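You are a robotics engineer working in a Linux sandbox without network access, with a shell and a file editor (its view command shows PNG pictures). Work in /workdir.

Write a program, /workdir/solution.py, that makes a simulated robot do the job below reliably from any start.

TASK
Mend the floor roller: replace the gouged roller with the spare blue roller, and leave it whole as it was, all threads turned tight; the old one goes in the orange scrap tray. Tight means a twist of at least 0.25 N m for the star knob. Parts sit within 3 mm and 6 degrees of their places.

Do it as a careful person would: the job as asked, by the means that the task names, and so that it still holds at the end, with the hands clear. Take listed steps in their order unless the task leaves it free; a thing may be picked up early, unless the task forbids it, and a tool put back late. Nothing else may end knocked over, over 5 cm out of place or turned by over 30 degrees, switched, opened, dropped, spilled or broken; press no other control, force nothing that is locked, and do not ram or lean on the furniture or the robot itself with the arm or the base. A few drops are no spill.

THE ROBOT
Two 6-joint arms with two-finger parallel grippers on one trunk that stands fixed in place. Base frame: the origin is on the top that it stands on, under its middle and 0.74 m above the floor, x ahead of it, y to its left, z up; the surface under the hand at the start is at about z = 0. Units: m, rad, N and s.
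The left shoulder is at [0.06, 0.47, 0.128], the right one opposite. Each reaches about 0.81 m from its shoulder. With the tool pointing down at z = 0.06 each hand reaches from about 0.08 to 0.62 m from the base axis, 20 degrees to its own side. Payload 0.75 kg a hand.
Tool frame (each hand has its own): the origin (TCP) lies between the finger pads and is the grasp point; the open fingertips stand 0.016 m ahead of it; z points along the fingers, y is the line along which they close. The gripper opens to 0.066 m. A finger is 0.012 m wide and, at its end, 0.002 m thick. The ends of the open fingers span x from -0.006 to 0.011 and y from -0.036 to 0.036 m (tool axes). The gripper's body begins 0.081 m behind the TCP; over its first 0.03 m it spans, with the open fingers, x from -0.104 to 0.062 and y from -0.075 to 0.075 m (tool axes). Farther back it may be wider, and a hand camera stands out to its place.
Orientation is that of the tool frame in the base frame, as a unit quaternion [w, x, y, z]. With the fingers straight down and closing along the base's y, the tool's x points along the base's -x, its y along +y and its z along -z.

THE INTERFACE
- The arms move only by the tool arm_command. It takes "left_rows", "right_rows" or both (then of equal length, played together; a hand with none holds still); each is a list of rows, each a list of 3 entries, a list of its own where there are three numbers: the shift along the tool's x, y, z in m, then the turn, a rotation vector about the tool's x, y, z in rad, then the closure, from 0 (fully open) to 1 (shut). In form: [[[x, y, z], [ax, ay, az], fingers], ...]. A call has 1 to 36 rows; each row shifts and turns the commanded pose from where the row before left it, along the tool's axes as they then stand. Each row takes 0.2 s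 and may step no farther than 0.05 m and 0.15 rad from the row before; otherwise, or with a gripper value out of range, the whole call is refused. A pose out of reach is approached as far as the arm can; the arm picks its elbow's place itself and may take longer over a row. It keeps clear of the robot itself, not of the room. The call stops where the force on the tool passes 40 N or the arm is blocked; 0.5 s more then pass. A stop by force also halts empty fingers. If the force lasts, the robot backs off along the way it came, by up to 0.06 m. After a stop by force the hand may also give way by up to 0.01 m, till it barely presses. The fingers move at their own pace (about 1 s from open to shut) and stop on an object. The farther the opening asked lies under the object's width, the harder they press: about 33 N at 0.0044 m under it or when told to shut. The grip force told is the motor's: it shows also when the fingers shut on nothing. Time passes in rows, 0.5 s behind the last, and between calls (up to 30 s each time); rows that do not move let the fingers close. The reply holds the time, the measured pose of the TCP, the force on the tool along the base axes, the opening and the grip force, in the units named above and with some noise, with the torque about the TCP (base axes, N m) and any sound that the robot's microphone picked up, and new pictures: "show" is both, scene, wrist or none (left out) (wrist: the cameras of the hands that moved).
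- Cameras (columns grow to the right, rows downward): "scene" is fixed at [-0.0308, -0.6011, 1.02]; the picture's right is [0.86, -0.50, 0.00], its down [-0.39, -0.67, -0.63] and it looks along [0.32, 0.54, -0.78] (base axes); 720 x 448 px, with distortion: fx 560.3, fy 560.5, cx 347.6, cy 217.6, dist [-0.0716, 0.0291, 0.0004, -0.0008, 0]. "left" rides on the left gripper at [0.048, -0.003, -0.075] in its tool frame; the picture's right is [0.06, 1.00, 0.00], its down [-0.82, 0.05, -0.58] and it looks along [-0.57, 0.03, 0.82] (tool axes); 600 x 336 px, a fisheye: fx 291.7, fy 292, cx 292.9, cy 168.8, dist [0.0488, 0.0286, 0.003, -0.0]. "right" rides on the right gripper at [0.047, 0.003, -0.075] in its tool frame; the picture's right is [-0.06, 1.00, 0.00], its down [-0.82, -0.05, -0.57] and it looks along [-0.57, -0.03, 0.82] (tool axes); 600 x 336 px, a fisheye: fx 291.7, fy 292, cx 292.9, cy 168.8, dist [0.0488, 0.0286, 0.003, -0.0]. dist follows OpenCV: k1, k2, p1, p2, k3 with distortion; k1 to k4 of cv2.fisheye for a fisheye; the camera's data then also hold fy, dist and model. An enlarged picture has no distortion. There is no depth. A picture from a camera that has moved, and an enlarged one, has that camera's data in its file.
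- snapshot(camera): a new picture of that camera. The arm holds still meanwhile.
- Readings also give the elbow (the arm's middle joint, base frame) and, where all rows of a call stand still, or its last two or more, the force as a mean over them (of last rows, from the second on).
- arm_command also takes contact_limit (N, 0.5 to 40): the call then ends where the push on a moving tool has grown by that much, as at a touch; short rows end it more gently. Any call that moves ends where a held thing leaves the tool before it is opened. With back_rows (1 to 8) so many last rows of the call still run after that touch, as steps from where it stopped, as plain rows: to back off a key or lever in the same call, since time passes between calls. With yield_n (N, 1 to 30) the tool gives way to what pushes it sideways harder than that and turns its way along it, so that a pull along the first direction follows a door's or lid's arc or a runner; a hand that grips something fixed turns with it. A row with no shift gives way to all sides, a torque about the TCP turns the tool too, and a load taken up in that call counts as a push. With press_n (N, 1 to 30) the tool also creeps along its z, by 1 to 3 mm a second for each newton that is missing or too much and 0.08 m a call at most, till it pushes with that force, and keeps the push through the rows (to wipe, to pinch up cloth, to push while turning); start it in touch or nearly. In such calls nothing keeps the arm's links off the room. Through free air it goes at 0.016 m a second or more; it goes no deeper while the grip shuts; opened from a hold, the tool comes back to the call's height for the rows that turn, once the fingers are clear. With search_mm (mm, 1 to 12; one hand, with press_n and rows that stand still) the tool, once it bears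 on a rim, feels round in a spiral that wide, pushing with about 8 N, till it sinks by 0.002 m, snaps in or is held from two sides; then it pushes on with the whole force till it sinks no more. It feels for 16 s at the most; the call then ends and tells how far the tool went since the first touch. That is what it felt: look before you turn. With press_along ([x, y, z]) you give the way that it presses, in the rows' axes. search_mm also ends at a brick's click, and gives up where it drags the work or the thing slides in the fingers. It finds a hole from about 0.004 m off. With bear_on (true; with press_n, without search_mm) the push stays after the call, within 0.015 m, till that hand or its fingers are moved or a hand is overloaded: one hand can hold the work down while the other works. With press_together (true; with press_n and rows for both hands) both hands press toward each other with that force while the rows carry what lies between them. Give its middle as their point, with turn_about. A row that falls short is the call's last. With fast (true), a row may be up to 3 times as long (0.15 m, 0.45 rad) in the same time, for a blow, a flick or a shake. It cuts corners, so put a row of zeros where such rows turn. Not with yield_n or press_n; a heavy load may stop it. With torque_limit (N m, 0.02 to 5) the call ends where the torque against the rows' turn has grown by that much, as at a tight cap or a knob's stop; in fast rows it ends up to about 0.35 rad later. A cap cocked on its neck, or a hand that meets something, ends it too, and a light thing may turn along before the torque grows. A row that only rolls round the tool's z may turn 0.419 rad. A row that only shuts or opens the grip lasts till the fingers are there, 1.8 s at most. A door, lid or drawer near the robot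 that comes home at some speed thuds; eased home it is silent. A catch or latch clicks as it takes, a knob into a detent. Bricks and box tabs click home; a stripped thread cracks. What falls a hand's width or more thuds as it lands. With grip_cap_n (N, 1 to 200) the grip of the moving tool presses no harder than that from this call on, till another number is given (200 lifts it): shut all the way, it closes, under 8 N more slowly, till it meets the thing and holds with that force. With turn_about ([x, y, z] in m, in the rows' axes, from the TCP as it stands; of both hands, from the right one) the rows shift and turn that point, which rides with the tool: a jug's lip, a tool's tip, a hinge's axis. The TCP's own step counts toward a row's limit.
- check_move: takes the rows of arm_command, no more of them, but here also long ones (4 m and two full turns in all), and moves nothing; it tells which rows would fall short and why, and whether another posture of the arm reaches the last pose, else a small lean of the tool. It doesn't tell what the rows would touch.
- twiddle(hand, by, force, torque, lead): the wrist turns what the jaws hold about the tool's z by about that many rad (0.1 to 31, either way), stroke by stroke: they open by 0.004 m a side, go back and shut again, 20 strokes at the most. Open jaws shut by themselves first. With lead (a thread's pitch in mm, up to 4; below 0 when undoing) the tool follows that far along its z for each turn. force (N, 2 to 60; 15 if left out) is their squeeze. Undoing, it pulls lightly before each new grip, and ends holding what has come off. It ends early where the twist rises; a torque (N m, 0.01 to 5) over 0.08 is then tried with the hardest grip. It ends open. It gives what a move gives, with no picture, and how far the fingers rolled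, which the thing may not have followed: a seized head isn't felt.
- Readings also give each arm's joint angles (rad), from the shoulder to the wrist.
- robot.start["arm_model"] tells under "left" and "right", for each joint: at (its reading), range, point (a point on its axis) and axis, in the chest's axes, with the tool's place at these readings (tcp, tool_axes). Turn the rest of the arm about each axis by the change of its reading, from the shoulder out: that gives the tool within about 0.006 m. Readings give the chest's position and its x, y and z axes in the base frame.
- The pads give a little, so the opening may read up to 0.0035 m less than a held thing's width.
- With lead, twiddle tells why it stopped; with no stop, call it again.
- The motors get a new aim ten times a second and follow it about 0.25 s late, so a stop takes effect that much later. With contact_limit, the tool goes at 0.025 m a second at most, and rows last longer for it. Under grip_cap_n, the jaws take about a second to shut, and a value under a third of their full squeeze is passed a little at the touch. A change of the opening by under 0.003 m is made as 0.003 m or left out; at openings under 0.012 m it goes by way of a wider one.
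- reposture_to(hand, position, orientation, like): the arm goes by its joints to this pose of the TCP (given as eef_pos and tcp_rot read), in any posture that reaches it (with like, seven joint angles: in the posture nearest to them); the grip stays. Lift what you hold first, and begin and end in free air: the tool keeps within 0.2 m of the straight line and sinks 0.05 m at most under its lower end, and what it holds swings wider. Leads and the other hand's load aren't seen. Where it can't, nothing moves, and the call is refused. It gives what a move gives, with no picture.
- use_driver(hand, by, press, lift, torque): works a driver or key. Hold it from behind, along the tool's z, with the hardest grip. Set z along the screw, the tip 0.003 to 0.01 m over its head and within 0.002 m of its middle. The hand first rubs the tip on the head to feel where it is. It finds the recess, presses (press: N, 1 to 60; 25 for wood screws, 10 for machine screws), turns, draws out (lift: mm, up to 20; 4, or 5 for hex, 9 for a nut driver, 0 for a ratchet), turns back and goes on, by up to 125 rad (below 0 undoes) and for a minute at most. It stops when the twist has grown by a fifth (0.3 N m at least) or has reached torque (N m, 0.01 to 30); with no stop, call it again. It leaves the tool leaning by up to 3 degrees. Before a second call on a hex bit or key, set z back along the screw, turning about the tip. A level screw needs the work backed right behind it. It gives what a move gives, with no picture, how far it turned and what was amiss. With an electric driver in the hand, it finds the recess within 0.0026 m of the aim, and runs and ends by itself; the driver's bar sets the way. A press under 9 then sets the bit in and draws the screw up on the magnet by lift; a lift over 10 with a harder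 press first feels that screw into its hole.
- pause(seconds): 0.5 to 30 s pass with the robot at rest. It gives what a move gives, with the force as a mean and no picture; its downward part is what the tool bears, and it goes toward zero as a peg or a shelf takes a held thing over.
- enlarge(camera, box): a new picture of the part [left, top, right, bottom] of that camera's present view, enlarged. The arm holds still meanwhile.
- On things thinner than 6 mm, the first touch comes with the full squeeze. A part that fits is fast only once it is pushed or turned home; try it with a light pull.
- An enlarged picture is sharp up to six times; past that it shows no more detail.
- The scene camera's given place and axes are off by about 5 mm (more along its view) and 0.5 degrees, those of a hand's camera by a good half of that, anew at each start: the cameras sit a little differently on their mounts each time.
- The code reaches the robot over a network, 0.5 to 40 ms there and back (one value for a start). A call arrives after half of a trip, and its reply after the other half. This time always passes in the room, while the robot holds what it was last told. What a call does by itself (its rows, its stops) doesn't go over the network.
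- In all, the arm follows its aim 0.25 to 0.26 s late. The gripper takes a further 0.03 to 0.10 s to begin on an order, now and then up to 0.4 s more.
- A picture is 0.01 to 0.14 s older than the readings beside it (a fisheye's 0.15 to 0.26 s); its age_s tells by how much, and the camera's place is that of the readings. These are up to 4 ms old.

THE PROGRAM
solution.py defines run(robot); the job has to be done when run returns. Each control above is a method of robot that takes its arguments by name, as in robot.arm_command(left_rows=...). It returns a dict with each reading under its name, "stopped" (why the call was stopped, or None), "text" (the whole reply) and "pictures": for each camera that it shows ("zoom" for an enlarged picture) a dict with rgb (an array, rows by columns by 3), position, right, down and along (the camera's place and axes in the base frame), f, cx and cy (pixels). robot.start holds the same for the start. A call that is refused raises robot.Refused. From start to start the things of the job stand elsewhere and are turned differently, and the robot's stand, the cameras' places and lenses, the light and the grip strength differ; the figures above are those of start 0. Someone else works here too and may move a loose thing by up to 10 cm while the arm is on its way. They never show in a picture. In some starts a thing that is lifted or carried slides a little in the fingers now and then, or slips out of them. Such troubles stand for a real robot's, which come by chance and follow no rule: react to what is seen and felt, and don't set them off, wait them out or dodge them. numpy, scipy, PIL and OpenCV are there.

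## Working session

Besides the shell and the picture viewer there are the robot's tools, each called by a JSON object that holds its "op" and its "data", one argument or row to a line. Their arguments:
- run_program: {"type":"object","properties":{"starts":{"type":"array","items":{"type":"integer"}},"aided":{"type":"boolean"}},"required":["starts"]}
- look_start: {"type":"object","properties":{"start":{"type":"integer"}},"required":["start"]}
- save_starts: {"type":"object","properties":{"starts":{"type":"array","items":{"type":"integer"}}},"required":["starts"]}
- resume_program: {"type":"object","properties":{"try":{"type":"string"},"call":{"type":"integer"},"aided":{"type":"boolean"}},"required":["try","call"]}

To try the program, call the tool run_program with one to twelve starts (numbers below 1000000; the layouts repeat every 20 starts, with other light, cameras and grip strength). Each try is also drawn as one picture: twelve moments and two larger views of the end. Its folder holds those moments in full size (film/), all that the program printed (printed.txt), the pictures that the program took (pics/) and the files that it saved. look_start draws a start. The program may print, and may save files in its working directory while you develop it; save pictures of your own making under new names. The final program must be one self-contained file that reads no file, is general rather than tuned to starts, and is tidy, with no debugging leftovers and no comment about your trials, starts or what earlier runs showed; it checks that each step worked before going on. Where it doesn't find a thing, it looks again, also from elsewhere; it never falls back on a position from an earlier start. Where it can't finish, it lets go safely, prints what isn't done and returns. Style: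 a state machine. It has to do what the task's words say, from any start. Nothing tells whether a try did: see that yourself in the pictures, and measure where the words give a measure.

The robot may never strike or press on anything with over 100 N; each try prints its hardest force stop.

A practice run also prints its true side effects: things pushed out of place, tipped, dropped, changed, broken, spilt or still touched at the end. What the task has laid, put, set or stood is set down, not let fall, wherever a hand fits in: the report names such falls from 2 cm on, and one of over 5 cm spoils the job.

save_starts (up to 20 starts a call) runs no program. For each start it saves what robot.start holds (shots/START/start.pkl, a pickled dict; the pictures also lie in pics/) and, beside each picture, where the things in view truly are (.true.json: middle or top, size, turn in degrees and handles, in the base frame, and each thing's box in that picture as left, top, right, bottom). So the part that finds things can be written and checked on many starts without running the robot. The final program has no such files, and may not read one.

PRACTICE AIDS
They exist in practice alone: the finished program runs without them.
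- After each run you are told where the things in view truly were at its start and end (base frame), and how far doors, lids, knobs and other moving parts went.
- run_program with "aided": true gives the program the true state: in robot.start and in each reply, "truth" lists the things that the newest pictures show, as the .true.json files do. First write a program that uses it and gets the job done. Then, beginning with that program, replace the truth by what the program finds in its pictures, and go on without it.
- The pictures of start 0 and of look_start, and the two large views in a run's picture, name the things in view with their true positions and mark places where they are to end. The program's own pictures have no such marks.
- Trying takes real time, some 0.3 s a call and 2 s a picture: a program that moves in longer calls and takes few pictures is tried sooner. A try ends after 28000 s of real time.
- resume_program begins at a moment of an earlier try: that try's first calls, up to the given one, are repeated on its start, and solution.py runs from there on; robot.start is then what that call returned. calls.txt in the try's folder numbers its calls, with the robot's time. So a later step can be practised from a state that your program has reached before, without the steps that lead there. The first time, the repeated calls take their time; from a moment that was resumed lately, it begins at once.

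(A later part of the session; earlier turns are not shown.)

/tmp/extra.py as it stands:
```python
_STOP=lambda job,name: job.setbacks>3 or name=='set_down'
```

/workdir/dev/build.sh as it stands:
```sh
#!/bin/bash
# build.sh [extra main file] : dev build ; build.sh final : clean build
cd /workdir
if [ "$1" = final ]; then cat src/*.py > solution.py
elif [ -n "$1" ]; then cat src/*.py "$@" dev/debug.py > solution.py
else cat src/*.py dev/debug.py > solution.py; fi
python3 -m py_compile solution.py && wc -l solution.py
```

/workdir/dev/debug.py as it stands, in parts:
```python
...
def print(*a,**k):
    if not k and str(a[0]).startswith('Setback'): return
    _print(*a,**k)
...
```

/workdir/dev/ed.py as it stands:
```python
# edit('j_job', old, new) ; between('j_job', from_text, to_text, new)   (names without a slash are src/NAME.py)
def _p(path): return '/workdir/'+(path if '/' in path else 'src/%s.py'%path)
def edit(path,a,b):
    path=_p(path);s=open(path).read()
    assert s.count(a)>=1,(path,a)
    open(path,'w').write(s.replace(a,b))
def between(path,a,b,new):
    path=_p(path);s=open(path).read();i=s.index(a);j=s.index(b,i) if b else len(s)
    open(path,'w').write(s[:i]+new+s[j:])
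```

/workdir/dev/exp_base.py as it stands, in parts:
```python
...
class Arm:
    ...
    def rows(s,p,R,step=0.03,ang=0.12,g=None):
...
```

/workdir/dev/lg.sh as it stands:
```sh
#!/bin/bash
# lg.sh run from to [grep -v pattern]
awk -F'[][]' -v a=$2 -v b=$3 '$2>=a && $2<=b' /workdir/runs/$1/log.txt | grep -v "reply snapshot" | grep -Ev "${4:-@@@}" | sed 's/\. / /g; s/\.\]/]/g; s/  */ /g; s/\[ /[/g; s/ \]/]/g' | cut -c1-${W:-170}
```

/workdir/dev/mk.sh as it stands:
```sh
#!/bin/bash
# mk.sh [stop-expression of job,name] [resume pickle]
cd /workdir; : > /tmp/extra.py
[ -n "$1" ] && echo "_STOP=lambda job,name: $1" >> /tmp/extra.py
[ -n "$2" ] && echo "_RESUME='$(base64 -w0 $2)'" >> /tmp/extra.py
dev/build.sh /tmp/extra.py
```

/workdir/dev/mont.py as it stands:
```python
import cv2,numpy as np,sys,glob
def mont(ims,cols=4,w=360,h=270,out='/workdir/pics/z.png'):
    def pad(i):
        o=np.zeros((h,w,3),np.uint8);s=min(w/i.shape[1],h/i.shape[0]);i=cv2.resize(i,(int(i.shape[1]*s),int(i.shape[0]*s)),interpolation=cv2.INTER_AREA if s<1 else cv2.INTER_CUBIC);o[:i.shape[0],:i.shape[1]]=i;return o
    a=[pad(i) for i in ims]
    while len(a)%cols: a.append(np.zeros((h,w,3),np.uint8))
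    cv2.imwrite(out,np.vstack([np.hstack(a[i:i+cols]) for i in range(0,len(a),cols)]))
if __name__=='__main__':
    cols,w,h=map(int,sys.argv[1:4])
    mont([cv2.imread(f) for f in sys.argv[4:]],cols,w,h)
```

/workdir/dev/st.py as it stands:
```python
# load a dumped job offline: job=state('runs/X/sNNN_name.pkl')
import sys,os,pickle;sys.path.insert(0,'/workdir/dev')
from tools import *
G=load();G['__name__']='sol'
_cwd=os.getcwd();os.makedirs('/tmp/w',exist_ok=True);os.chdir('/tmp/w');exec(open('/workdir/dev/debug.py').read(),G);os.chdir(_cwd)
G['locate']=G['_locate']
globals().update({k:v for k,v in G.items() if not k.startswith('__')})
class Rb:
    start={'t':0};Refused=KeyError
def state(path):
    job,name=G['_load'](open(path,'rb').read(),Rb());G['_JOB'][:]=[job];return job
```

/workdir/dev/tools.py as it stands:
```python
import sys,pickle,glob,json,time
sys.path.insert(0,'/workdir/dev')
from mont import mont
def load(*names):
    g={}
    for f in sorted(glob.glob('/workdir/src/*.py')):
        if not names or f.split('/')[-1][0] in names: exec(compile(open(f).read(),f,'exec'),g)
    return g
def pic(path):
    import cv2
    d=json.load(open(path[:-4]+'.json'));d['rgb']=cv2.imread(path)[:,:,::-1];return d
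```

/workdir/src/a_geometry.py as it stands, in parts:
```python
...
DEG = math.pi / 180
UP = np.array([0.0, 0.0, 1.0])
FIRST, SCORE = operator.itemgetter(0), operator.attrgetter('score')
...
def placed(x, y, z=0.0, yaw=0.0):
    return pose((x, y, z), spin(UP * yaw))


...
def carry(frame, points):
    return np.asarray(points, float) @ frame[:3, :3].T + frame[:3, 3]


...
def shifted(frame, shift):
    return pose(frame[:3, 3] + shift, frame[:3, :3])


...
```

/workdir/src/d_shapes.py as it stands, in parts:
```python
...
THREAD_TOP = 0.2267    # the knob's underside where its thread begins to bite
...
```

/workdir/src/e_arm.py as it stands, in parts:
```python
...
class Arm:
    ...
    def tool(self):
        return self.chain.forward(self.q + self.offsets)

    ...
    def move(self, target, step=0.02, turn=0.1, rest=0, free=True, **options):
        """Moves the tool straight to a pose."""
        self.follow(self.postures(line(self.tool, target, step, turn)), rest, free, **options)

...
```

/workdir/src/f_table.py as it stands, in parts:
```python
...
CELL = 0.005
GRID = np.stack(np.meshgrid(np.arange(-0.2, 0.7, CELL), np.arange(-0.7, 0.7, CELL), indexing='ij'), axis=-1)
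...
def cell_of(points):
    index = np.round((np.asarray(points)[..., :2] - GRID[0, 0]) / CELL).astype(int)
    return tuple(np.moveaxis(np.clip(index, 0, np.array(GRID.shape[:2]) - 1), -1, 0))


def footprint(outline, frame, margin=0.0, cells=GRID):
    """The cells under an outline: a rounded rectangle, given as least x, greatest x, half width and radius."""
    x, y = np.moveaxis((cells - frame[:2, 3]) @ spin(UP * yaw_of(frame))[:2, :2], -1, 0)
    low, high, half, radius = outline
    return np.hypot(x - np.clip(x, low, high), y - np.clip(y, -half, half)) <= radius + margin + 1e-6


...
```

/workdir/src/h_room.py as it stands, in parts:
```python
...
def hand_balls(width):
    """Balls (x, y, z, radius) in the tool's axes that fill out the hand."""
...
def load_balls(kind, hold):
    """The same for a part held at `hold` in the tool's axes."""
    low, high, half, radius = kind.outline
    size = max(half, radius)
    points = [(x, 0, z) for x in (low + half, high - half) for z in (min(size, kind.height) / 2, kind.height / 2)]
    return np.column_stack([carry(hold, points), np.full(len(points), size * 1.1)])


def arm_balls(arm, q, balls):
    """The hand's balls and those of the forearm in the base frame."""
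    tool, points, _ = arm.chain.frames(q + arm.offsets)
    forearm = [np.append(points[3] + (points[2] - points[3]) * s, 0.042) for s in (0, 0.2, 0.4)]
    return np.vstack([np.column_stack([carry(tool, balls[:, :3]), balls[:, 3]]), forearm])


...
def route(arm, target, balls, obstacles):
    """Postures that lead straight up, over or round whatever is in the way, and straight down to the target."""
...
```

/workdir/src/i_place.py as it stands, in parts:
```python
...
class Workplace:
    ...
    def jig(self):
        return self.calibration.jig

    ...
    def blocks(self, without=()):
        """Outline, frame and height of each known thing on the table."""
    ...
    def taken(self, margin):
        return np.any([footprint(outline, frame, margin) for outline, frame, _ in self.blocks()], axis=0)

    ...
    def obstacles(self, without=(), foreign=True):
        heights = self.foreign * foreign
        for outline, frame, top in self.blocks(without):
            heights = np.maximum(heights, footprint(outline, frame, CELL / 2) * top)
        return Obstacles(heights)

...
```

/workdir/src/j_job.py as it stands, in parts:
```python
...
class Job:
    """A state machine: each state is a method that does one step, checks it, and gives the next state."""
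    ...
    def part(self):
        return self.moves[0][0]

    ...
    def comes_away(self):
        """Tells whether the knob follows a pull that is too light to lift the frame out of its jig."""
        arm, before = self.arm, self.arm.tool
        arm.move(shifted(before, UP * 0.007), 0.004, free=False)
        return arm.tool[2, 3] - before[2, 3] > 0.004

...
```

View /workdir/runs/034_start12/film.png

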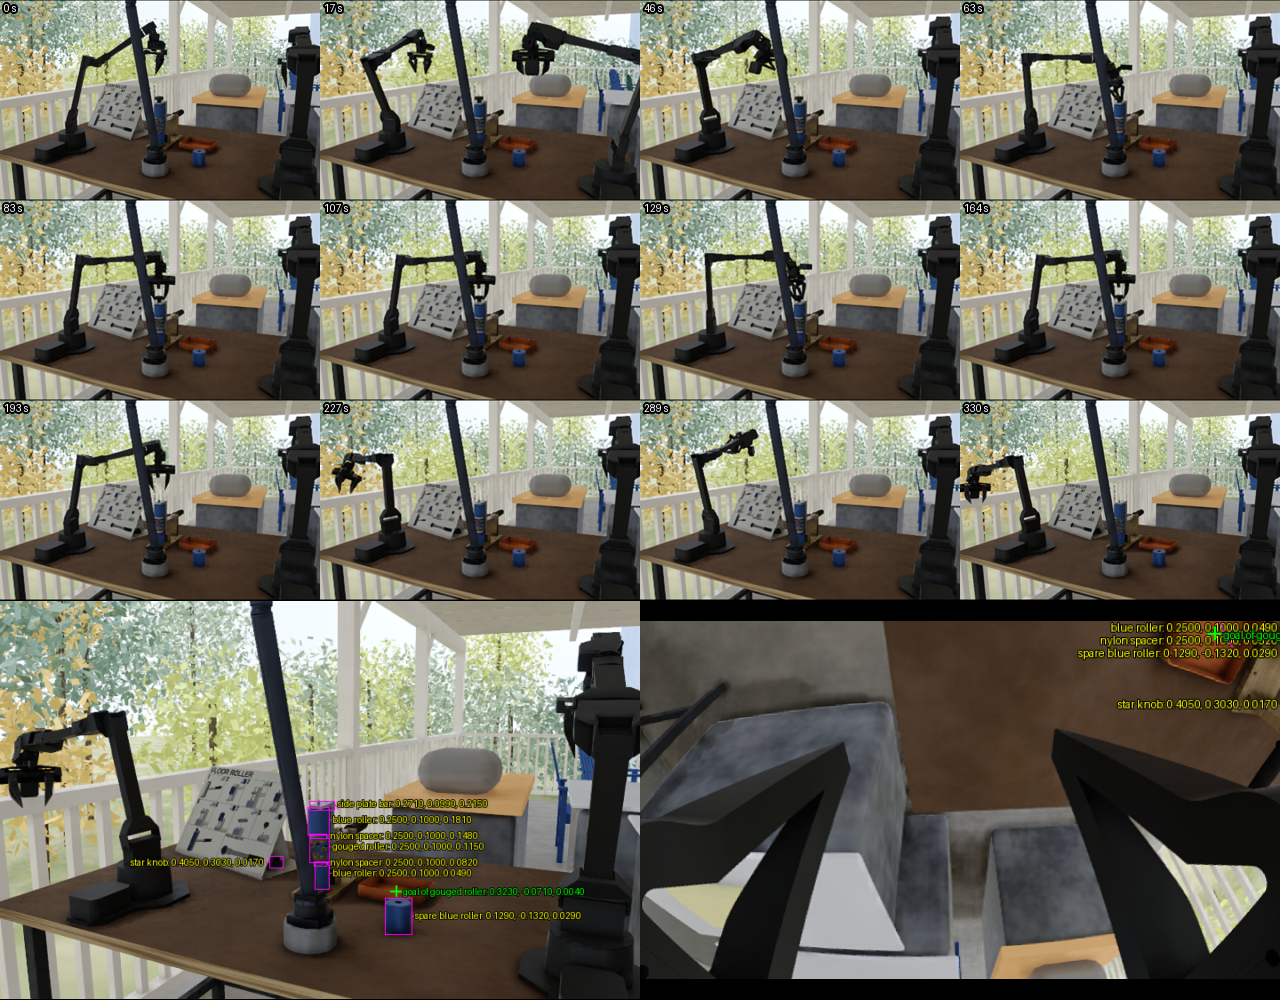

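```bash
cd /workdir && cat > /tmp/e.py <<'E'
import sys;sys.path.insert(0,'dev')
from ed import edit
edit('j_job','''    def comes_away(self):
        """Tells whether the knob follows a pull that is too light to lift the frame out of its jig."""
        arm, before = self.arm, self.arm.tool
        arm.move(shifted(before, UP * 0.007), 0.004, free=False)
        return arm.tool[2, 3] - before[2, 3] > 0.004
''','''    def comes_away(self, risen):
        """Tells whether the knob follows a pull that is too light to lift the frame out of its jig; it has already
        `risen` by that much more than its thread allows."""
        arm, before = self.arm, self.arm.tool
        arm.move(shifted(before, UP * 0.007), 0.004, free=False)
        rise = arm.tool[2, 3] - before[2, 3]
        return rise > 0.002 or risen + rise > 0.005
''')
edit('j_job','''            loose_before = len(gives) == 1 and height > knob.seat + 0.003
            if (loose_before or gives[-1] > np.median(gives) + 0.0025 or height > THREAD_TOP) and self.comes_away():
''','''            risen, loose_before = gives[-1] - np.median(gives), len(gives) == 1 and height > knob.seat + 0.003
            if (loose_before or risen > 0.002 or height > THREAD_TOP) and self.comes_away(risen):
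''')
edit('f_table','''MIDDLE = (np.abs(GRID[..., 0] - 0.2) < 0.25) & (np.abs(GRID[..., 1]) < 0.35)
''','''MIDDLE = (np.abs(GRID[..., 0] - 0.2) < 0.25) & (np.abs(GRID[..., 1]) < 0.35)
OUTSKIRTS = (np.abs(GRID[..., 0] - 0.21) > 0.39) | (np.abs(GRID[..., 1]) > 0.6)    # where the room may begin
''')
edit('i_place','''        heights = self.foreign * foreign
''','''        heights = np.where(OUTSKIRTS, 0.4, self.foreign) * foreign
''')
edit('i_place','''        return ~np.any([footprint(outline, frame, 0.008) for outline, frame, _ in self.blocks(['axle', *self.parts])
                        if frame is not self.tray], axis=0)
''','''        fixed = [footprint(outline, frame, 0.008) for outline, frame, _ in self.blocks(['axle', *self.parts])
                 if frame is not self.tray]
        return ~np.any(fixed + [OUTSKIRTS], axis=0)
''')
E
python3 /tmp/e.py && ls runs/034_start12/*.pkl && dev/mk.sh "job.setbacks>4 or name=='set_down'" runs/034_start12/s098_search.pkl
```

```text
runs/034_start12/s031_find.pkl
runs/034_start12/s031_plan.pkl
runs/034_start12/s035_grasp.pkl
runs/034_start12/s091_recover.pkl
runs/034_start12/s092_search_axle.pkl
runs/034_start12/s098_search.pkl
runs/034_start12/s104_stray.pkl
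runs/034_start12/s107_stray.pkl
runs/034_start12/s112_recover.pkl
runs/034_start12/s113_search_axle.pkl
runs/034_start12/s120_search.pkl
runs/034_start12/s126_stray.pkl
runs/034_start12/s129_stray.pkl
runs/034_start12/s134_recover.pkl
runs/034_start12/s135_search_axle.pkl
runs/034_start12/s142_search.pkl
runs/034_start12/s148_stray.pkl
runs/034_start12/s151_stray.pkl
runs/034_start12/s156_recover.pkl
2277 solution.py
```

{"op": "resume_program", "data": {
  "try": "034_start12",
  "call": 98,
  "aided": true
}}

```text
start 12: the program ran to its end; ended at 658 s after 220 calls; force stops 2, the hardest at 60 N; side effects: none; picture: runs/035_start12/film.png
truly, at the start (base frame, m): blue roller middle [0.25, 0.1, 0.049], turned -90.0 degrees; nylon spacer middle [0.25, 0.1, 0.082], turned -90.0 degrees; spare blue roller middle [0.129, -0.132, 0.029], turned -153.0 degrees; nylon spacer middle [0.25, 0.1, 0.148], turned -90.0 degrees; blue roller middle [0.25, 0.1, 0.181], turned -90.0 degrees; side plate bar middle [0.271, 0.1, 0.215], turned -90.0 degrees; star knob middle [0.25, 0.1, 0.233], turned -90.0 degrees; gouged roller middle [0.25, 0.1, 0.115], turned -90.0 degrees; scrap top [0.323, -0.071, 0.004], turned 81.0 degrees; hand roller frame middle [0.4, 0.1, 0.121], turned -90.0 degrees; orange scrap tray middle [0.323, -0.071, 0.015], turned 81.0 degrees
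truly, at the end (base frame, m): blue roller middle [0.25, 0.1, 0.049], turned -90.0 degrees; nylon spacer middle [0.25, 0.1, 0.082], turned -90.0 degrees; spare blue roller middle [0.129, -0.132, 0.029], turned -153.0 degrees; nylon spacer middle [0.25, 0.1, 0.148], turned -90.0 degrees; blue roller middle [0.25, 0.1, 0.181], turned -90.0 degrees; side plate bar middle [0.271, 0.099, 0.215], turned -90.0 degrees; star knob middle [0.405, 0.304, 0.017], turned 169.0 degrees; gouged roller middle [0.25, 0.1, 0.115], turned -90.0 degrees; scrap top [0.323, -0.071, 0.004], turned 81.0 degrees; hand roller frame middle [0.4, 0.1, 0.121], turned -90.0 degrees; roller leaflet middle [0.438, 0.449, 0.133], turned -108.0 degrees; orange scrap tray middle [0.323, -0.071, 0.015], turned 81.0 degrees
dev stop at recover
real 319 s, calls 318
```

```bash
cd /workdir && W=170 dev/lg.sh 035_start12 98 190 'chi2|sync|TRUTH|None .\.stops so far|stops so far|fit |seated' | awk 'NR<=75'; grep -B1 '!!' runs/035_start12/log.txt | grep -v TRUTH | cut -c1-200
```

```text
[98] == search star knob -> table left t 198 cpu 1
[100] travel l 2 t 200 [272 149 319] miss [-0.6 -0.7 -0.7] [-0 0.1 -0.1] lead [-4 -23 -4 7 -1 -2] F [10 -8 7] Mz -0.15 t6 0.01 w 50.3 g 0
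[104] travel l 14 t 205 [55 -46 179] miss [-4.9 -0.6 -0.8] [0.1 0 -0.3] lead [-5 -7 -3 4 1 -4] F [0 -0 3] Mz -0.2 t6 -0.02 w 50.3 g 0
[105] stray at [-0.05 -0.045] False
[107] travel l 10 t 210 [175 -75 180] miss [0.8 -0.3 -0.1] [-0.1 -0 0.1] lead [-2 -7 -1 9 -1 -2] F [0 -3 3] Mz -0.26 t6 -0.05 w 50.3 g 0
[108] stray at [0.09 -0.145] False
[111] travel l 36 t 225 [205 276 180] miss [-1.5 -1.7 -0.3] [-0 -0.1 -0] lead [-5 -6 3 -3 -4 -4] F [-0 -1 5] Mz 0.11 t6 -0.06 w 50.3 g 0
[112] stray at [0.31 0.315] False
[114] travel l 15 t 230 [-79 333 180] miss [0.7 3.7 0.2] [-0.1 0.2 -0] lead [1 11 -27 6 7 4] F [1 8 -3] Mz 0.07 t6 0.04 w 50.3 g 0
[116] colour star knob 0.0 share 1.00 seen 1.00 b-r 0.30
[116] colour star knob 54 share 1.00 seen 1.00 b-r 0.30
[116] colour star knob 54 share 1.00 seen 1.00 b-r 0.32
[116] colour star knob 54 share 1.00 seen 1.00 b-r 0.32
[116] colour star knob 54 share 1.00 seen 1.00 b-r 0.32
[116] colour star knob 54 share 1.00 seen 1.00 b-r 0.32
[116] colour star knob 54 share 0.73 seen 1.00 b-r 0.27
[116] colour star knob 54 share 1.00 seen 1.00 b-r 0.32
[116] colour star knob 54 share 1.00 seen 1.00 b-r 0.30
[116] colour star knob 54 share 1.00 seen 1.00 b-r 0.30
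[116] colour star knob 54 share 1.00 seen 1.00 b-r 0.30
[116] colour star knob 54 share 1.00 seen 1.00 b-r 0.29
[116] colour star knob 54 share 1.00 seen 1.00 b-r 0.30
[116] colour star knob 90 share 1.00 seen 1.00 b-r 0.30
[116] colour star knob 90 share 0.50 seen 1.00 b-r 0.03
[116] colour star knob 90 share 0.00 seen 1.00 b-r -0.03
[116] colour star knob 90 share 1.00 seen 1.00 b-r 0.30
[116] colour star knob 90 share 1.00 seen 1.00 b-r 0.32
[116] colour star knob 90 share 1.00 seen 1.00 b-r 0.30
[116] colour star knob 90 share 0.31 seen 1.00 b-r 0.11
[116] colour star knob 90 share 0.05 seen 1.00 b-r -0.01
[116] colour star knob 90 share 1.00 seen 1.00 b-r 0.29
[116] colour star knob 90 share 1.00 seen 1.00 b-r 0.30
[116] colour star knob 90 share 1.00 seen 1.00 b-r 0.30
[116] colour star knob 180 share 1.00 seen 1.00 b-r 0.30
[116] colour star knob 54 share 1.00 seen 1.00 b-r 0.30
[116] colour star knob 54 share 1.00 seen 1.00 b-r 0.30
[116] colour star knob 54 share 1.00 seen 1.00 b-r 0.32
[116] colour star knob 90 share 1.00 seen 1.00 b-r 0.32
[116] stray at [-0.135 0.425] False
[118] travel l 24 t 249 [219 321 370] miss [-0.6 1.2 -0.1] [-0 0.1 0.2] lead [-6 -3 -19 -6 -9 -6] F [-1 -0 -6] Mz 0.11 t6 0.03 w 50.3 g 0
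[121] travel l 8 t 252 [170 169 368] miss [0.4 -0.9 -2] [0 -0.2 0] lead [0 -1 -27 -5 10 -4] F [1 7 -9] Mz -0.24 t6 -0.01 w 50.3 g 0
[124] travel l 10 t 256 [331 201 372] miss [1 0.7 1.5] [0 -0.2 -0] lead [-1 -17 2 -0 -6 2] F [4 -9 8] Mz 0.14 t6 -0.04 w 50.3 g 0
[127] travel l 11 t 260 [120 241 370] miss [0.1 0.5 -0.2] [0.3 0.1 0] lead [2 -12 -1 -7 1 4] F [2 -5 4] Mz -0.22 t6 -0.06 w 50.3 g 0
[130] travel l 8 t 264 [222 260 182] miss [0.7 2.2 1.8] [0.1 0.1 0.1] lead [1 8 -2 -9 -6 12] F [-1 -0 4] Mz 0.17 t6 -0.02 w 50.3 g 0
[131] stray at [0.325 0.295] False
[134] travel l 40 t 275 [149 -74 180] miss [-0.4 0.6 0.3] [-0.1 -0.2 0.4] lead [-4 4 -13 11 6 -3] F [2 -4 5] Mz -0.28 t6 -0.07 w 50.3 g 0
[135] stray at [0.065 -0.145] False
[139] travel l 83 t 295 [-57 66 180] miss [-1.4 -2.6 0.4] [0.2 -0.2 0.1] lead [-2 -8 11 -0 -14 -1] F [-0 -2 4] Mz 0.14 t6 0.09 w 50.3 g 0
[140] stray at [-0.075 -0.04] False
[143] travel l 43 t 312 [301 471 362] miss [0.9 0.8 2.3] [-0.1 -0.1 0] lead [3 -17 11 0 -10 7] F [6 0 8] Mz 0.08 t6 0.06 w 50.3 g 0
[146] travel r 20 t 322 [220 -319 369] miss [-0.2 0.9 -0.5] [-0 -0.1 -0.1] lead [-3 -8 -2 -3 -7 -10] F [1 3 4] Mz 0.07 t6 0.01 w 65.9 g 0
[149] travel r 8 t 325 [169 -169 370] miss [-0.5 0.8 -0.4] [-0.1 -0.2 0.1] lead [-1 -5 -15 -4 3 2] F [2 -6 -7] Mz 0.26 t6 0.06 w 65.9 g 0
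[152] travel r 11 t 329 [330 -200 369] miss [0.5 -0.5 -1.4] [0 -0 -0.4] lead [-6 -18 -7 8 -4 -14] F [3 8 7] Mz -0.18 t6 0.01 w 65.9 g 0
[155] travel r 11 t 333 [120 -240 372] miss [-0.1 0.4 2] [0 0 0] lead [1 -16 -4 -4 -2 6] F [-0 2 -2] Mz 0.1 t6 0.02 w 65.9 g 0
[158] travel r 14 t 340 [12 -299 181] miss [1.1 -0.1 0.9] [0.1 0.4 -0.1] lead [6 3 -1 4 6 9] F [0 1 3] Mz 0.1 t6 -0.04 w 65.9 g 0
[160] colour star knob 54 share 1.00 seen 1.00 b-r 0.46
[160] colour star knob 54 share 1.00 seen 1.00 b-r 0.46
[160] colour star knob 54 share 1.00 seen 1.00 b-r 0.46
[160] colour star knob 54 share 1.00 seen 1.00 b-r 0.46
[160] colour star knob 54 share 1.00 seen 1.00 b-r 0.47
[160] colour star knob 54 share 0.95 seen 1.00 b-r 0.47
[160] colour star knob 90 share 1.00 seen 1.00 b-r 0.46
[160] colour star knob 90 share 1.00 seen 1.00 b-r 0.46
[160] colour star knob 90 share 1.00 seen 1.00 b-r 0.45
[160] colour star knob 90 share 1.00 seen 1.00 b-r 0.47
[160] colour star knob 90 share 1.00 seen 1.00 b-r 0.47
[160] colour star knob 90 share 1.00 seen 1.00 b-r 0.47
[160] colour star knob 90 share 1.00 seen 1.00 b-r 0.46
[160] colour star knob 54 share 1.00 seen 1.00 b-r 0.46
[160] colour star knob 54 share 1.00 seen 1.00 b-r 0.46
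[160] colour star knob 54 share 1.00 seen 1.00 b-r 0.46
[160] stray at [0.095 -0.37] False
[162] travel r 21 t 358 [143 -332 180] miss [-0.3 0 0.1] [0.4 0.1 -0.3] lead [-0 -14 -3 3 -0 7] F [7 5 1] Mz 0.14 t6 0.00 w 65.9 g 0
[164] colour star knob 54 share 0.98 seen 1.00 b-r 0.46
[164] colour star knob 54 share 1.00 seen 1.00 b-r 0.47
[164]    stray at [ 0.04 -0.37] False
[164]    !! Setback('the star knob does not show')
--
[226]    stray at [0.065 0.37 ] False
[226]    !! Setback('the star knob does not show')
--
[271]   travel l 43 t 554 [491. 236. 260.] miss [ 0.1 -3.7 79.7] [ 2.9 -2.5 -5.4] lead [0. 0. 0. 0. 0. 0.] F [-8.  9. -5.] Mz -0.21 t6 -0.01 w 50.3 g 0
[271]    !! Setback('the left arm was stopped: stopped in row 7 (left hand): the force on the tool passed its limit at 60 N (the readings are from after the stop); the commanded pose is now the measur
--
[318]   travel l 43 t 658 [490. 230. 258.] miss [-1.1 -4.1 77.9] [ 2.4 -2.5 -4.8] lead [0. 0. 0. 0. 0. 0.] F [-9. 10. -4.] Mz -0.16 t6 -0.01 w 50.3 g 0
[318]    !! Setback('the left arm was stopped: stopped in row 7 (left hand): the force on the tool passed its limit at 60 N (the readings are from after the stop); the commanded pose is now the measur
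```

```bash
cd /workdir && cat dev/why.py | head -30; ls runs/035_start12/*.pkl | tr '\n' ' '; ls runs/035_start12/pics | grep left.png | tr '\n' ' '
```

```text
from st import *
import glob,re
def last_plan(run):
    L=open('/workdir/runs/%s/log.txt'%run).read()
    c=int(re.findall(r'\[(\d+)\]\s+!! Setback\(.no arm',L)[-1]);return state('/workdir/runs/%s/s%03d_plan.pkl'%(run,c))
if __name__=='__main__':
  for run in sys.argv[1:]:
    job=last_plan(run);part=job.part;site=job.site
    print(run,part.name,part.where,(part.frame[:3,3]*1e3).round(0),'yaw %.0f'%(yaw_of(part.frame)/DEG),'t',part.kind.tipped,'goal',job.goal,'jig',site.jig[:2,3].round(2))
    for foreign in (1,0):
      obs=site.obstacles([part,part.where],foreign=foreign)
      for arm in site.arms:
        row=[]
        for kind in part.kinds:
            if kind.tipped!=part.kind.tipped: continue
            for g in kind.grasps:
                for turn in kind.turns:
                    res=[]
                    for up in (0,kind.standoff):
                        q=arm.posture(part.frame@turn@placed(0,0,up)@g)
                        if q is None: res.append('far');continue
                        gaps=obs.gaps(arm_balls(arm,q,hand_balls(kind.opening)));res.append('r%.2f g%d#%d'%(arm.chain.room(q),gaps.min()*1e3,gaps.argmin()))
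                    row.append(res[0])
        print('  foreign',foreign,arm.name,' | '.join(row))
runs/035_start12/s098_search.pkl runs/035_start12/s104_stray.pkl runs/035_start12/s107_stray.pkl runs/035_start12/s111_stray.pkl runs/035_start12/s114_stray.pkl runs/035_start12/s130_stray.pkl runs/035_start12/s134_stray.pkl runs/035_start12/s139_stray.pkl runs/035_start12/s158_stray.pkl runs/035_start12/s162_stray.pkl runs/035_start12/s164_recover.pkl runs/035_start12/s165_search_axle.pkl runs/035_start12/s171_search.pkl runs/035_start12/s177_stray.pkl runs/035_start12/s180_stray.pkl runs/035_start12/s196_stray.pkl runs/035_start12/s199_stray.pkl runs/035_start12/s202_stray.pkl runs/035_start12/s221_stray.pkl runs/035_start12/s225_stray.pkl runs/035_start12/s226_recover.pkl runs/035_start12/s227_search_axle.pkl runs/035_start12/s233_search.pkl runs/035_start12/s239_stray.pkl runs/035_start12/s242_stray.pkl runs/035_start12/s245_stray.pkl runs/035_start12/s248_stray.pkl runs/035_start12/s263_stray.pkl runs/035_start12/s267_stray.pkl runs/035_start12/s271_recover.pkl runs/035_start12/s272_search_axle.pkl runs/035_start12/s278_search.pkl runs/035_start12/s284_stray.pkl runs/035_start12/s287_stray.pkl runs/035_start12/s290_stray.pkl runs/035_start12/s293_stray.pkl runs/035_start12/s309_stray.pkl runs/035_start12/s314_stray.pkl runs/035_start12/s318_recover.pkl 128_left.png 132_left.png 135_left.png 141_left.png 144_left.png 149_left.png 152_left.png 156_left.png 159_left.png 162_left.png 167_left.png 173_left.png 249_left.png 253_left.png 256_left.png 259_left.png 262_left.png 266_left.png 272_left.png 277_left.png 281_left.png 284_left.png 287_left.png 291_left.png 294_left.png 297_left.png 300_left.png 303_left.png 306_left.png 311_left.png 319_left.png 324_left.png 328_left.png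 331_left.png 334_left.png 337_left.png 342_left.png 345_left.png 348_left.png 351_left.png 354_left.png 360_left.png 
```

```bash
cd /workdir && cat > dev/fmap.py <<'E'
from st import *
ims=[]
for f in sys.argv[1:]:
    job=state(f);s=job.site
    im=cv2.applyColorMap((np.clip(s.foreign/0.27,0,1)*255).astype(np.uint8),cv2.COLORMAP_JET);im[s.foreign==0]=(90,90,90);im[(s.foreign==0)&s.bare]=0
    im[s.taken(0)]=(255,255,255)
    for p,c in (((0.49,0.236),(255,0,255)),((0.405,0.303),(0,255,0))):
        i,j=cell_of(p);im[i-1:i+2,j-1:j+2]=c
    im=cv2.resize(im[::-1,::-1],None,fx=2,fy=2,interpolation=cv2.INTER_NEAREST);cv2.putText(im,f.split('/')[-1],(5,350),0,0.6,(255,255,255),1);ims.append(im)
while len(ims)%2: ims.append(ims[0]*0)
cv2.imwrite('/workdir/pics/z.png',np.vstack([np.hstack(ims[i:i+2]) for i in range(0,len(ims),2)]))
E
R=/workdir/runs/035_start12; dev/py dev/fmap.py $R/s098_search.pkl $R/s164_recover.pkl $R/s226_recover.pkl $R/s271_recover.pkl; python3 dev/mont.py 2 600 336 runs/035_start12/pics/{128_left,141_left,149_left,156_left}.png >/dev/null 2>&1; cp pics/z.png pics/z2.png; dev/py dev/fmap.py $R/s098_search.pkl $R/s164_recover.pkl $R/s226_recover.pkl $R/s271_recover.pkl
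```

```text
(no output)
```

View /workdir/pics/z.png

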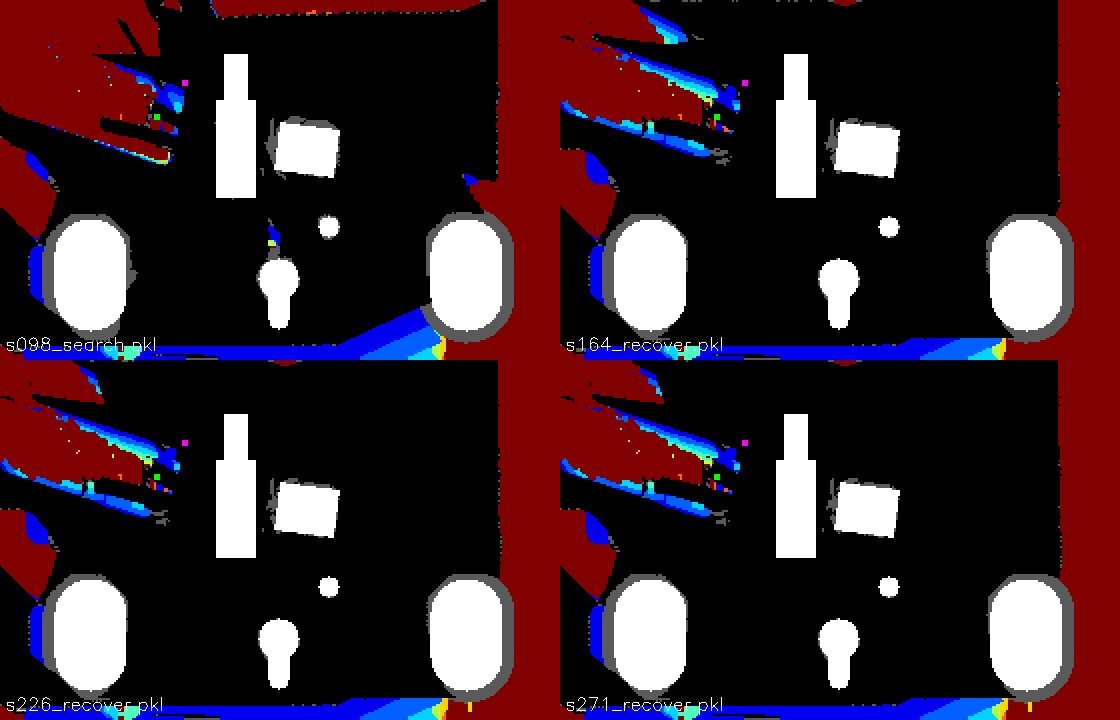

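View /workdir/pics/z2.png

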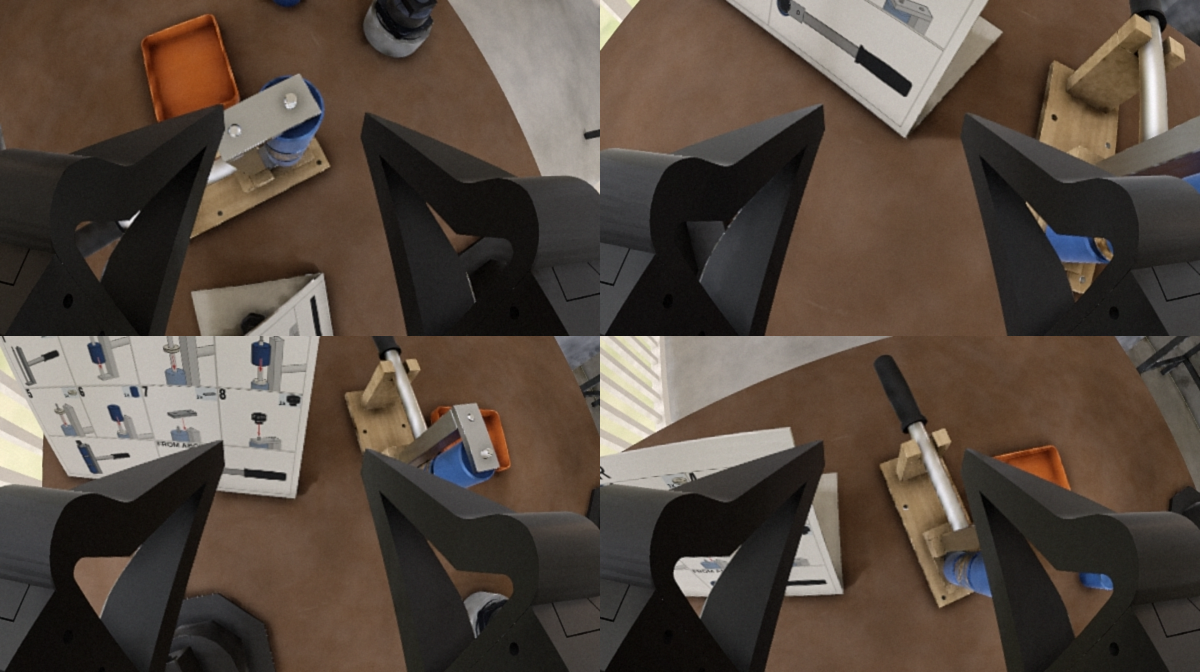

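```bash
cd /workdir && python3 - <<'E'
import json,glob
for s in (12,0,3):
    for f in glob.glob('shots/%d/pics/*.true.json'%s)[:3]:
        d=json.load(open(f));d=d if isinstance(d,list) else d.get('things',d)
        for t in d:
            if 'leaflet' in t['name']: print(s,t);break
E
cat dev/st.py | head -30; ls shots | tr '\n' ' '
```

```text
0 {'name': 'roller leaflet', 'centre': [0.502, 0.407, 0.133], 'size': [0.42, 0.193, 0.265], 'yaw': -74.0, 'tilt': 0, 'foot_top_z': [0.0, 0.265], 'box': [255, 2, 417, 188]}
0 {'name': 'roller leaflet', 'centre': [0.502, 0.407, 0.133], 'size': [0.42, 0.193, 0.265], 'yaw': -74.0, 'tilt': 0, 'foot_top_z': [0.0, 0.265], 'box': [594, 113, 662, 163]}
0 {'name': 'roller leaflet', 'centre': [0.502, 0.407, 0.133], 'size': [0.42, 0.193, 0.265], 'yaw': -74.0, 'tilt': 0, 'foot_top_z': [0.0, 0.265], 'box': [83, 76, 427, 333]}
3 {'name': 'roller leaflet', 'centre': [0.421, 0.312, 0.133], 'size': [0.42, 0.193, 0.265], 'yaw': -108.0, 'tilt': 0, 'foot_top_z': [0.0, 0.265], 'box': [227, 181, 364, 302]}
3 {'name': 'roller leaflet', 'centre': [0.421, 0.312, 0.133], 'size': [0.42, 0.193, 0.265], 'yaw': -108.0, 'tilt': 0, 'foot_top_z': [0.0, 0.265], 'box': [422, 17, 627, 159]}
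3 {'name': 'roller leaflet', 'centre': [0.421, 0.312, 0.133], 'size': [0.42, 0.193, 0.265], 'yaw': -108.0, 'tilt': 0, 'foot_top_z': [0.0, 0.265], 'box': [-69, -30, 322, 323]}
# load a dumped job offline: job=state('runs/X/sNNN_name.pkl')
import sys,os,pickle;sys.path.insert(0,'/workdir/dev')
from tools import *
G=load();G['__name__']='sol'
_cwd=os.getcwd();os.makedirs('/tmp/w',exist_ok=True);os.chdir('/tmp/w');exec(open('/workdir/dev/debug.py').read(),G);os.chdir(_cwd)
G['locate']=G['_locate']
globals().update({k:v for k,v in G.items() if not k.startswith('__')})
class Rb:
    start={'t':0};Refused=KeyError
def state(path):
    job,name=G['_load'](open(path,'rb').read(),Rb());G['_JOB'][:]=[job];return job
0 1 10 11 12 13 14 15 16 17 18 19 2 3 4 5 6 7 8 9 
```

```bash
cd /workdir && cat > dev/leaf.py <<'E'
# true gap between planned hand paths and the leaflet, from dumped states
from st import *
import glob,json,re
LEAF={0:(0.502,0.407,-74),1:(0.482,0.433,-90),2:(0.566,0.406,-86),3:(0.421,0.312,-108),4:(0.528,0.359,-106),5:(0.569,0.4,-78),6:(0.462,0.381,-95),7:(0.56,0.38,-85),8:(0.454,0.277,-82),9:(0.475,0.428,-91),10:(0.384,0.392,-107),11:(0.447,0.366,-72),12:(0.438,0.449,-108),18:(0.385,0.361,-73)}
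for s in range(20):
    for f in glob.glob('/workdir/shots/%d/pics/*.true.json'%s):
        d=json.load(open(f));d=d if isinstance(d,list) else d.get('things',d)
        for t in d:
            if 'leaflet' in t['name']: LEAF[s]=(*t['centre'][:2],t['yaw'])
def cloud(s):
    x,y,yaw=LEAF[s%20];u,v=np.meshgrid(np.linspace(-.21,.21,85),np.linspace(0,1,60))
    return carry(placed(x,y,0,yaw*DEG),np.column_stack([u.ravel(),-0.096+0.193*v.ravel(),0.265*v.ravel()]))
from scipy.spatial import cKDTree
class Done(Exception): pass
def gap_of(job,name,tree):
    out=[]
    def travel(self,target,rest=2):
        arm=self.arm;balls=hand_balls(arm.opening)
        if arm.load: balls=np.vstack([balls,load_balls(arm.load.kind,arm.hold)])
        B=np.array([arm_balls(arm,q,balls) for q in route(arm,target,balls,self.site.obstacles())])
        g=tree.query(B[...,:3])[0]-B[...,3];i=np.unravel_index(g.argmin(),g.shape);out.append((g.min(),B[i][:3].round(2),i[1]));raise Done
    Job.travel=travel
    try: getattr(job,name)()
    except (Done,Setback): pass
    return out
if __name__=='__main__':
  for run in sorted(sum([glob.glob('/workdir/runs/'+a) for a in sys.argv[1:]],[])):
    s=int(run.split('start')[1]);tree=cKDTree(cloud(s));res=[]
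    for f in sorted(glob.glob(run+'/s*_find.pkl')+glob.glob(run+'/s*_bring.pkl')+glob.glob(run+'/s*_plan.pkl')):
        name=f.split('_')[-1][:-4];job=state(f)
        res+=[(g,name,job.part.name,p,b) for g,p,b in gap_of(job,name,tree)]
    res.sort(key=FIRST);print(run.split('/')[-1],s%20,len(res),['%.0f %s %s %s #%d'%(r[0]*1e3,*r[1:]) for r in res[:2]],flush=True)
E
(dev/py dev/leaf.py '028_*' > /tmp/a.txt 2>&1 & dev/py dev/leaf.py '027_*' > /tmp/b.txt 2>&1 & dev/py dev/leaf.py '026_*' > /tmp/c.txt 2>&1 & wait); cat /tmp/a.txt /tmp/b.txt /tmp/c.txt | cut -c1-170
```

```text
028_start260 0 22 ['98 bring spacer [0.32 0.3  0.05] #14', '99 bring spacer [0.32 0.3  0.06] #14']
028_start262 2 20 ['71 find spacer [0.42 0.32 0.06] #1', '76 bring spacer [0.39 0.35 0.05] #14']
028_start263 3 22 ['78 bring outer roller [0.21 0.26 0.06] #14', '79 bring star knob [0.18 0.15 0.06] #14']
028_start265 5 23 ['72 bring spacer [0.44 0.19 0.05] #14', '72 bring spacer [0.44 0.19 0.06] #14']
028_start269 9 22 ['79 bring side plate [0.29 0.27 0.05] #16', '83 bring side plate [0.29 0.27 0.06] #16']
028_start270 10 27 ['66 bring side plate [0.16 0.22 0.05] #16', '68 find star knob [0.2  0.19 0.13] #6']
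028_start271 11 23 ['70 find spacer [0.32 0.26 0.06] #0', '72 bring spacer [0.31 0.24 0.05] #14']
028_start272 12 23 ['45 plan spare roller [0.42 0.22 0.29] #1', '53 bring side plate [0.23 0.27 0.05] #16']
028_start274 14 22 ['96 bring side plate [0.29 0.28 0.05] #16', '98 bring side plate [0.29 0.28 0.05] #16']
Traceback (most recent call last):
  File "/workdir/dev/leaf.py", line 28, in <module>
    s=int(run.split('start')[1]);tree=cKDTree(cloud(s));res=[]
                                              ~~~~~^^^
  File "/workdir/dev/leaf.py", line 11, in cloud
    x,y,yaw=LEAF[s%20];u,v=np.meshgrid(np.linspace(-.21,.21,85),np.linspace(0,1,60))
            ~~~~^^^^^^
KeyError: 17
027_start221 1 20 ['87 bring side plate [0.29 0.28 0.05] #16', '92 bring side plate [0.29 0.27 0.06] #16']
027_start224 4 22 ['78 find star knob [0.32 0.16 0.06] #0', '78 bring star knob [0.32 0.16 0.06] #0']
027_start226 6 22 ['52 bring spacer [0.3  0.17 0.05] #14', '53 bring spacer [0.3  0.17 0.06] #14']
027_start227 7 22 ['135 find star knob [0.35 0.21 0.06] #0', '139 bring star knob [0.35 0.21 0.08] #2']
027_start228 8 22 ['79 bring outer roller [0.28 0.22 0.06] #14', '84 bring outer roller [0.28 0.21 0.07] #14']
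027_start230 10 27 ['1 plan spare roller [0.42 0.16 0.29] #5', '62 bring side plate [0.17 0.22 0.05] #16']
027_start233 13 22 ['76 bring side plate [0.32 0.23 0.05] #16', '80 bring side plate [0.32 0.23 0.06] #16']
Traceback (most recent call last):
  File "/workdir/dev/leaf.py", line 28, in <module>
    s=int(run.split('start')[1]);tree=cKDTree(cloud(s));res=[]
                                              ~~~~~^^^
  File "/workdir/dev/leaf.py", line 11, in cloud
    x,y,yaw=LEAF[s%20];u,v=np.meshgrid(np.linspace(-.21,.21,85),np.linspace(0,1,60))
            ~~~~^^^^^^
KeyError: 15
026_start200 0 22 ['96 find star knob [0.37 0.21 0.06] #0', '97 bring star knob [0.36 0.19 0.05] #14']
026_start201 1 14 ['61 bring spacer [0.32 0.23 0.05] #14', '85 find gouged roller [0.33 0.25 0.08] #0']
026_start202 2 20 ['72 find spacer [0.42 0.32 0.05] #1', '76 bring spacer [0.39 0.35 0.05] #14']
026_start203 3 23 ['59 bring star knob [0.21 0.15 0.05] #14', '63 find star knob [0.22 0.16 0.06] #0']
026_start205 5 22 ['72 bring spacer [0.44 0.19 0.05] #14', '72 bring spacer [0.44 0.19 0.06] #14']
026_start209 9 24 ['51 find spacer [0.34 0.25 0.06] #0', '53 bring spacer [0.32 0.22 0.05] #14']
026_start210 10 16 ['61 bring side plate [0.17 0.24 0.05] #16', '109 plan outer roller [0.15 0.21 0.09] #0']
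026_start211 11 23 ['82 bring spacer [0.28 0.3  0.05] #14', '84 find spacer [0.28 0.33 0.05] #0']
026_start212 12 22 ['45 plan spare roller [0.42 0.22 0.29] #1', '53 bring side plate [0.23 0.27 0.05] #16']
026_start214 14 24 ['96 bring side plate [0.29 0.28 0.05] #16', '98 bring side plate [0.29 0.28 0.06] #16']
Traceback (most recent call last):
  File "/workdir/dev/leaf.py", line 28, in <module>
    s=int(run.split('start')[1]);tree=cKDTree(cloud(s));res=[]
                                              ~~~~~^^^
  File "/workdir/dev/leaf.py", line 11, in cloud
    x,y,yaw=LEAF[s%20];u,v=np.meshgrid(np.linspace(-.21,.21,85),np.linspace(0,1,60))
            ~~~~^^^^^^
KeyError: 17
```

```bash
cd /workdir && cat > dev/leaf2.py <<'E'
from leaf import *
LEAF.setdefault(15,None);rows={}
for run in sorted(sum([glob.glob('/workdir/runs/'+a) for a in sys.argv[1:]],[])):
    s=int(run.split('start')[1])
    if not LEAF.get(s%20): continue
    fs=sorted(glob.glob(run+'/s*_find.pkl'))
    if not fs: continue
    out=[]
    for f in (fs[0],fs[-1]):
        site=state(f).site
        big=cv2.morphologyEx((site.foreign>0.2).astype(np.uint8),cv2.MORPH_OPEN,np.ones((9,9),np.uint8))
        d=cv2.distanceTransform(1-big,cv2.DIST_L2,5)*CELL
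        c=cloud(s);c=c[(c[:,2]>0.1)&(c[:,0]<0.6)&(c[:,1]<0.6)]
        out.append(round(float(d[cell_of(c)].max())*1e3))
    j=site.jig[:2,3];out.append('jig %d'%(d[cell_of(j)]*1e3))
    rows.setdefault(s%20,[]).append(out)
for k in sorted(rows): print(k,rows[k])
E
dev/py dev/leaf2.py '022_*' '02[678]_*' '034_*' | cut -c1-200
```

```text
0 [[26, 26, 'jig 246'], [39, 39, 'jig 241'], [26, 26, 'jig 234']]
1 [[95, 95, 'jig 296'], [88, 88, 'jig 234'], [82, 82, 'jig 262']]
2 [[74, 76, 'jig 247'], [61, 61, 'jig 242'], [86, 86, 'jig 266'], [64, 64, 'jig 266']]
3 [[108, 108, 'jig 214'], [93, 93, 'jig 182'], [93, 93, 'jig 190']]
4 [[93, 93, 'jig 211'], [82, 82, 'jig 211']]
5 [[31, 31, 'jig 290'], [30, 30, 'jig 272']]
6 [[75, 75, 'jig 271'], [55, 55, 'jig 219']]
7 [[44, 44, 'jig 259']]
8 [[42, 42, 'jig 259'], [80, 80, 'jig 300'], [65, 65, 'jig 268']]
9 [[105, 105, 'jig 273'], [96, 96, 'jig 215'], [88, 88, 'jig 252']]
10 [[110, 110, 'jig 214'], [138, 138, 'jig 211'], [93, 93, 'jig 158'], [105, 105, 'jig 212'], [145, 145, 'jig 205'], [119, 120, 'jig 215'], [110, 110, 'jig 213']]
11 [[45, 45, 'jig 254'], [54, 54, 'jig 255'], [45, 45, 'jig 260']]
12 [[100, 100, 'jig 259'], [110, 110, 'jig 266'], [117, 117, 'jig 270']]
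13 [[124, 124, 'jig 228'], [80, 80, 'jig 248']]
14 [[95, 95, 'jig 238'], [88, 88, 'jig 217']]
16 [[137, 137, 'jig 308'], [121, 121, 'jig 189']]
18 [[55, 55, 'jig 262'], [129, 129, 'jig 384'], [56, 56, 'jig 284']]
19 [[131, 131, 'jig 252'], [144, 144, 'jig 254'], [112, 112, 'jig 212']]
```

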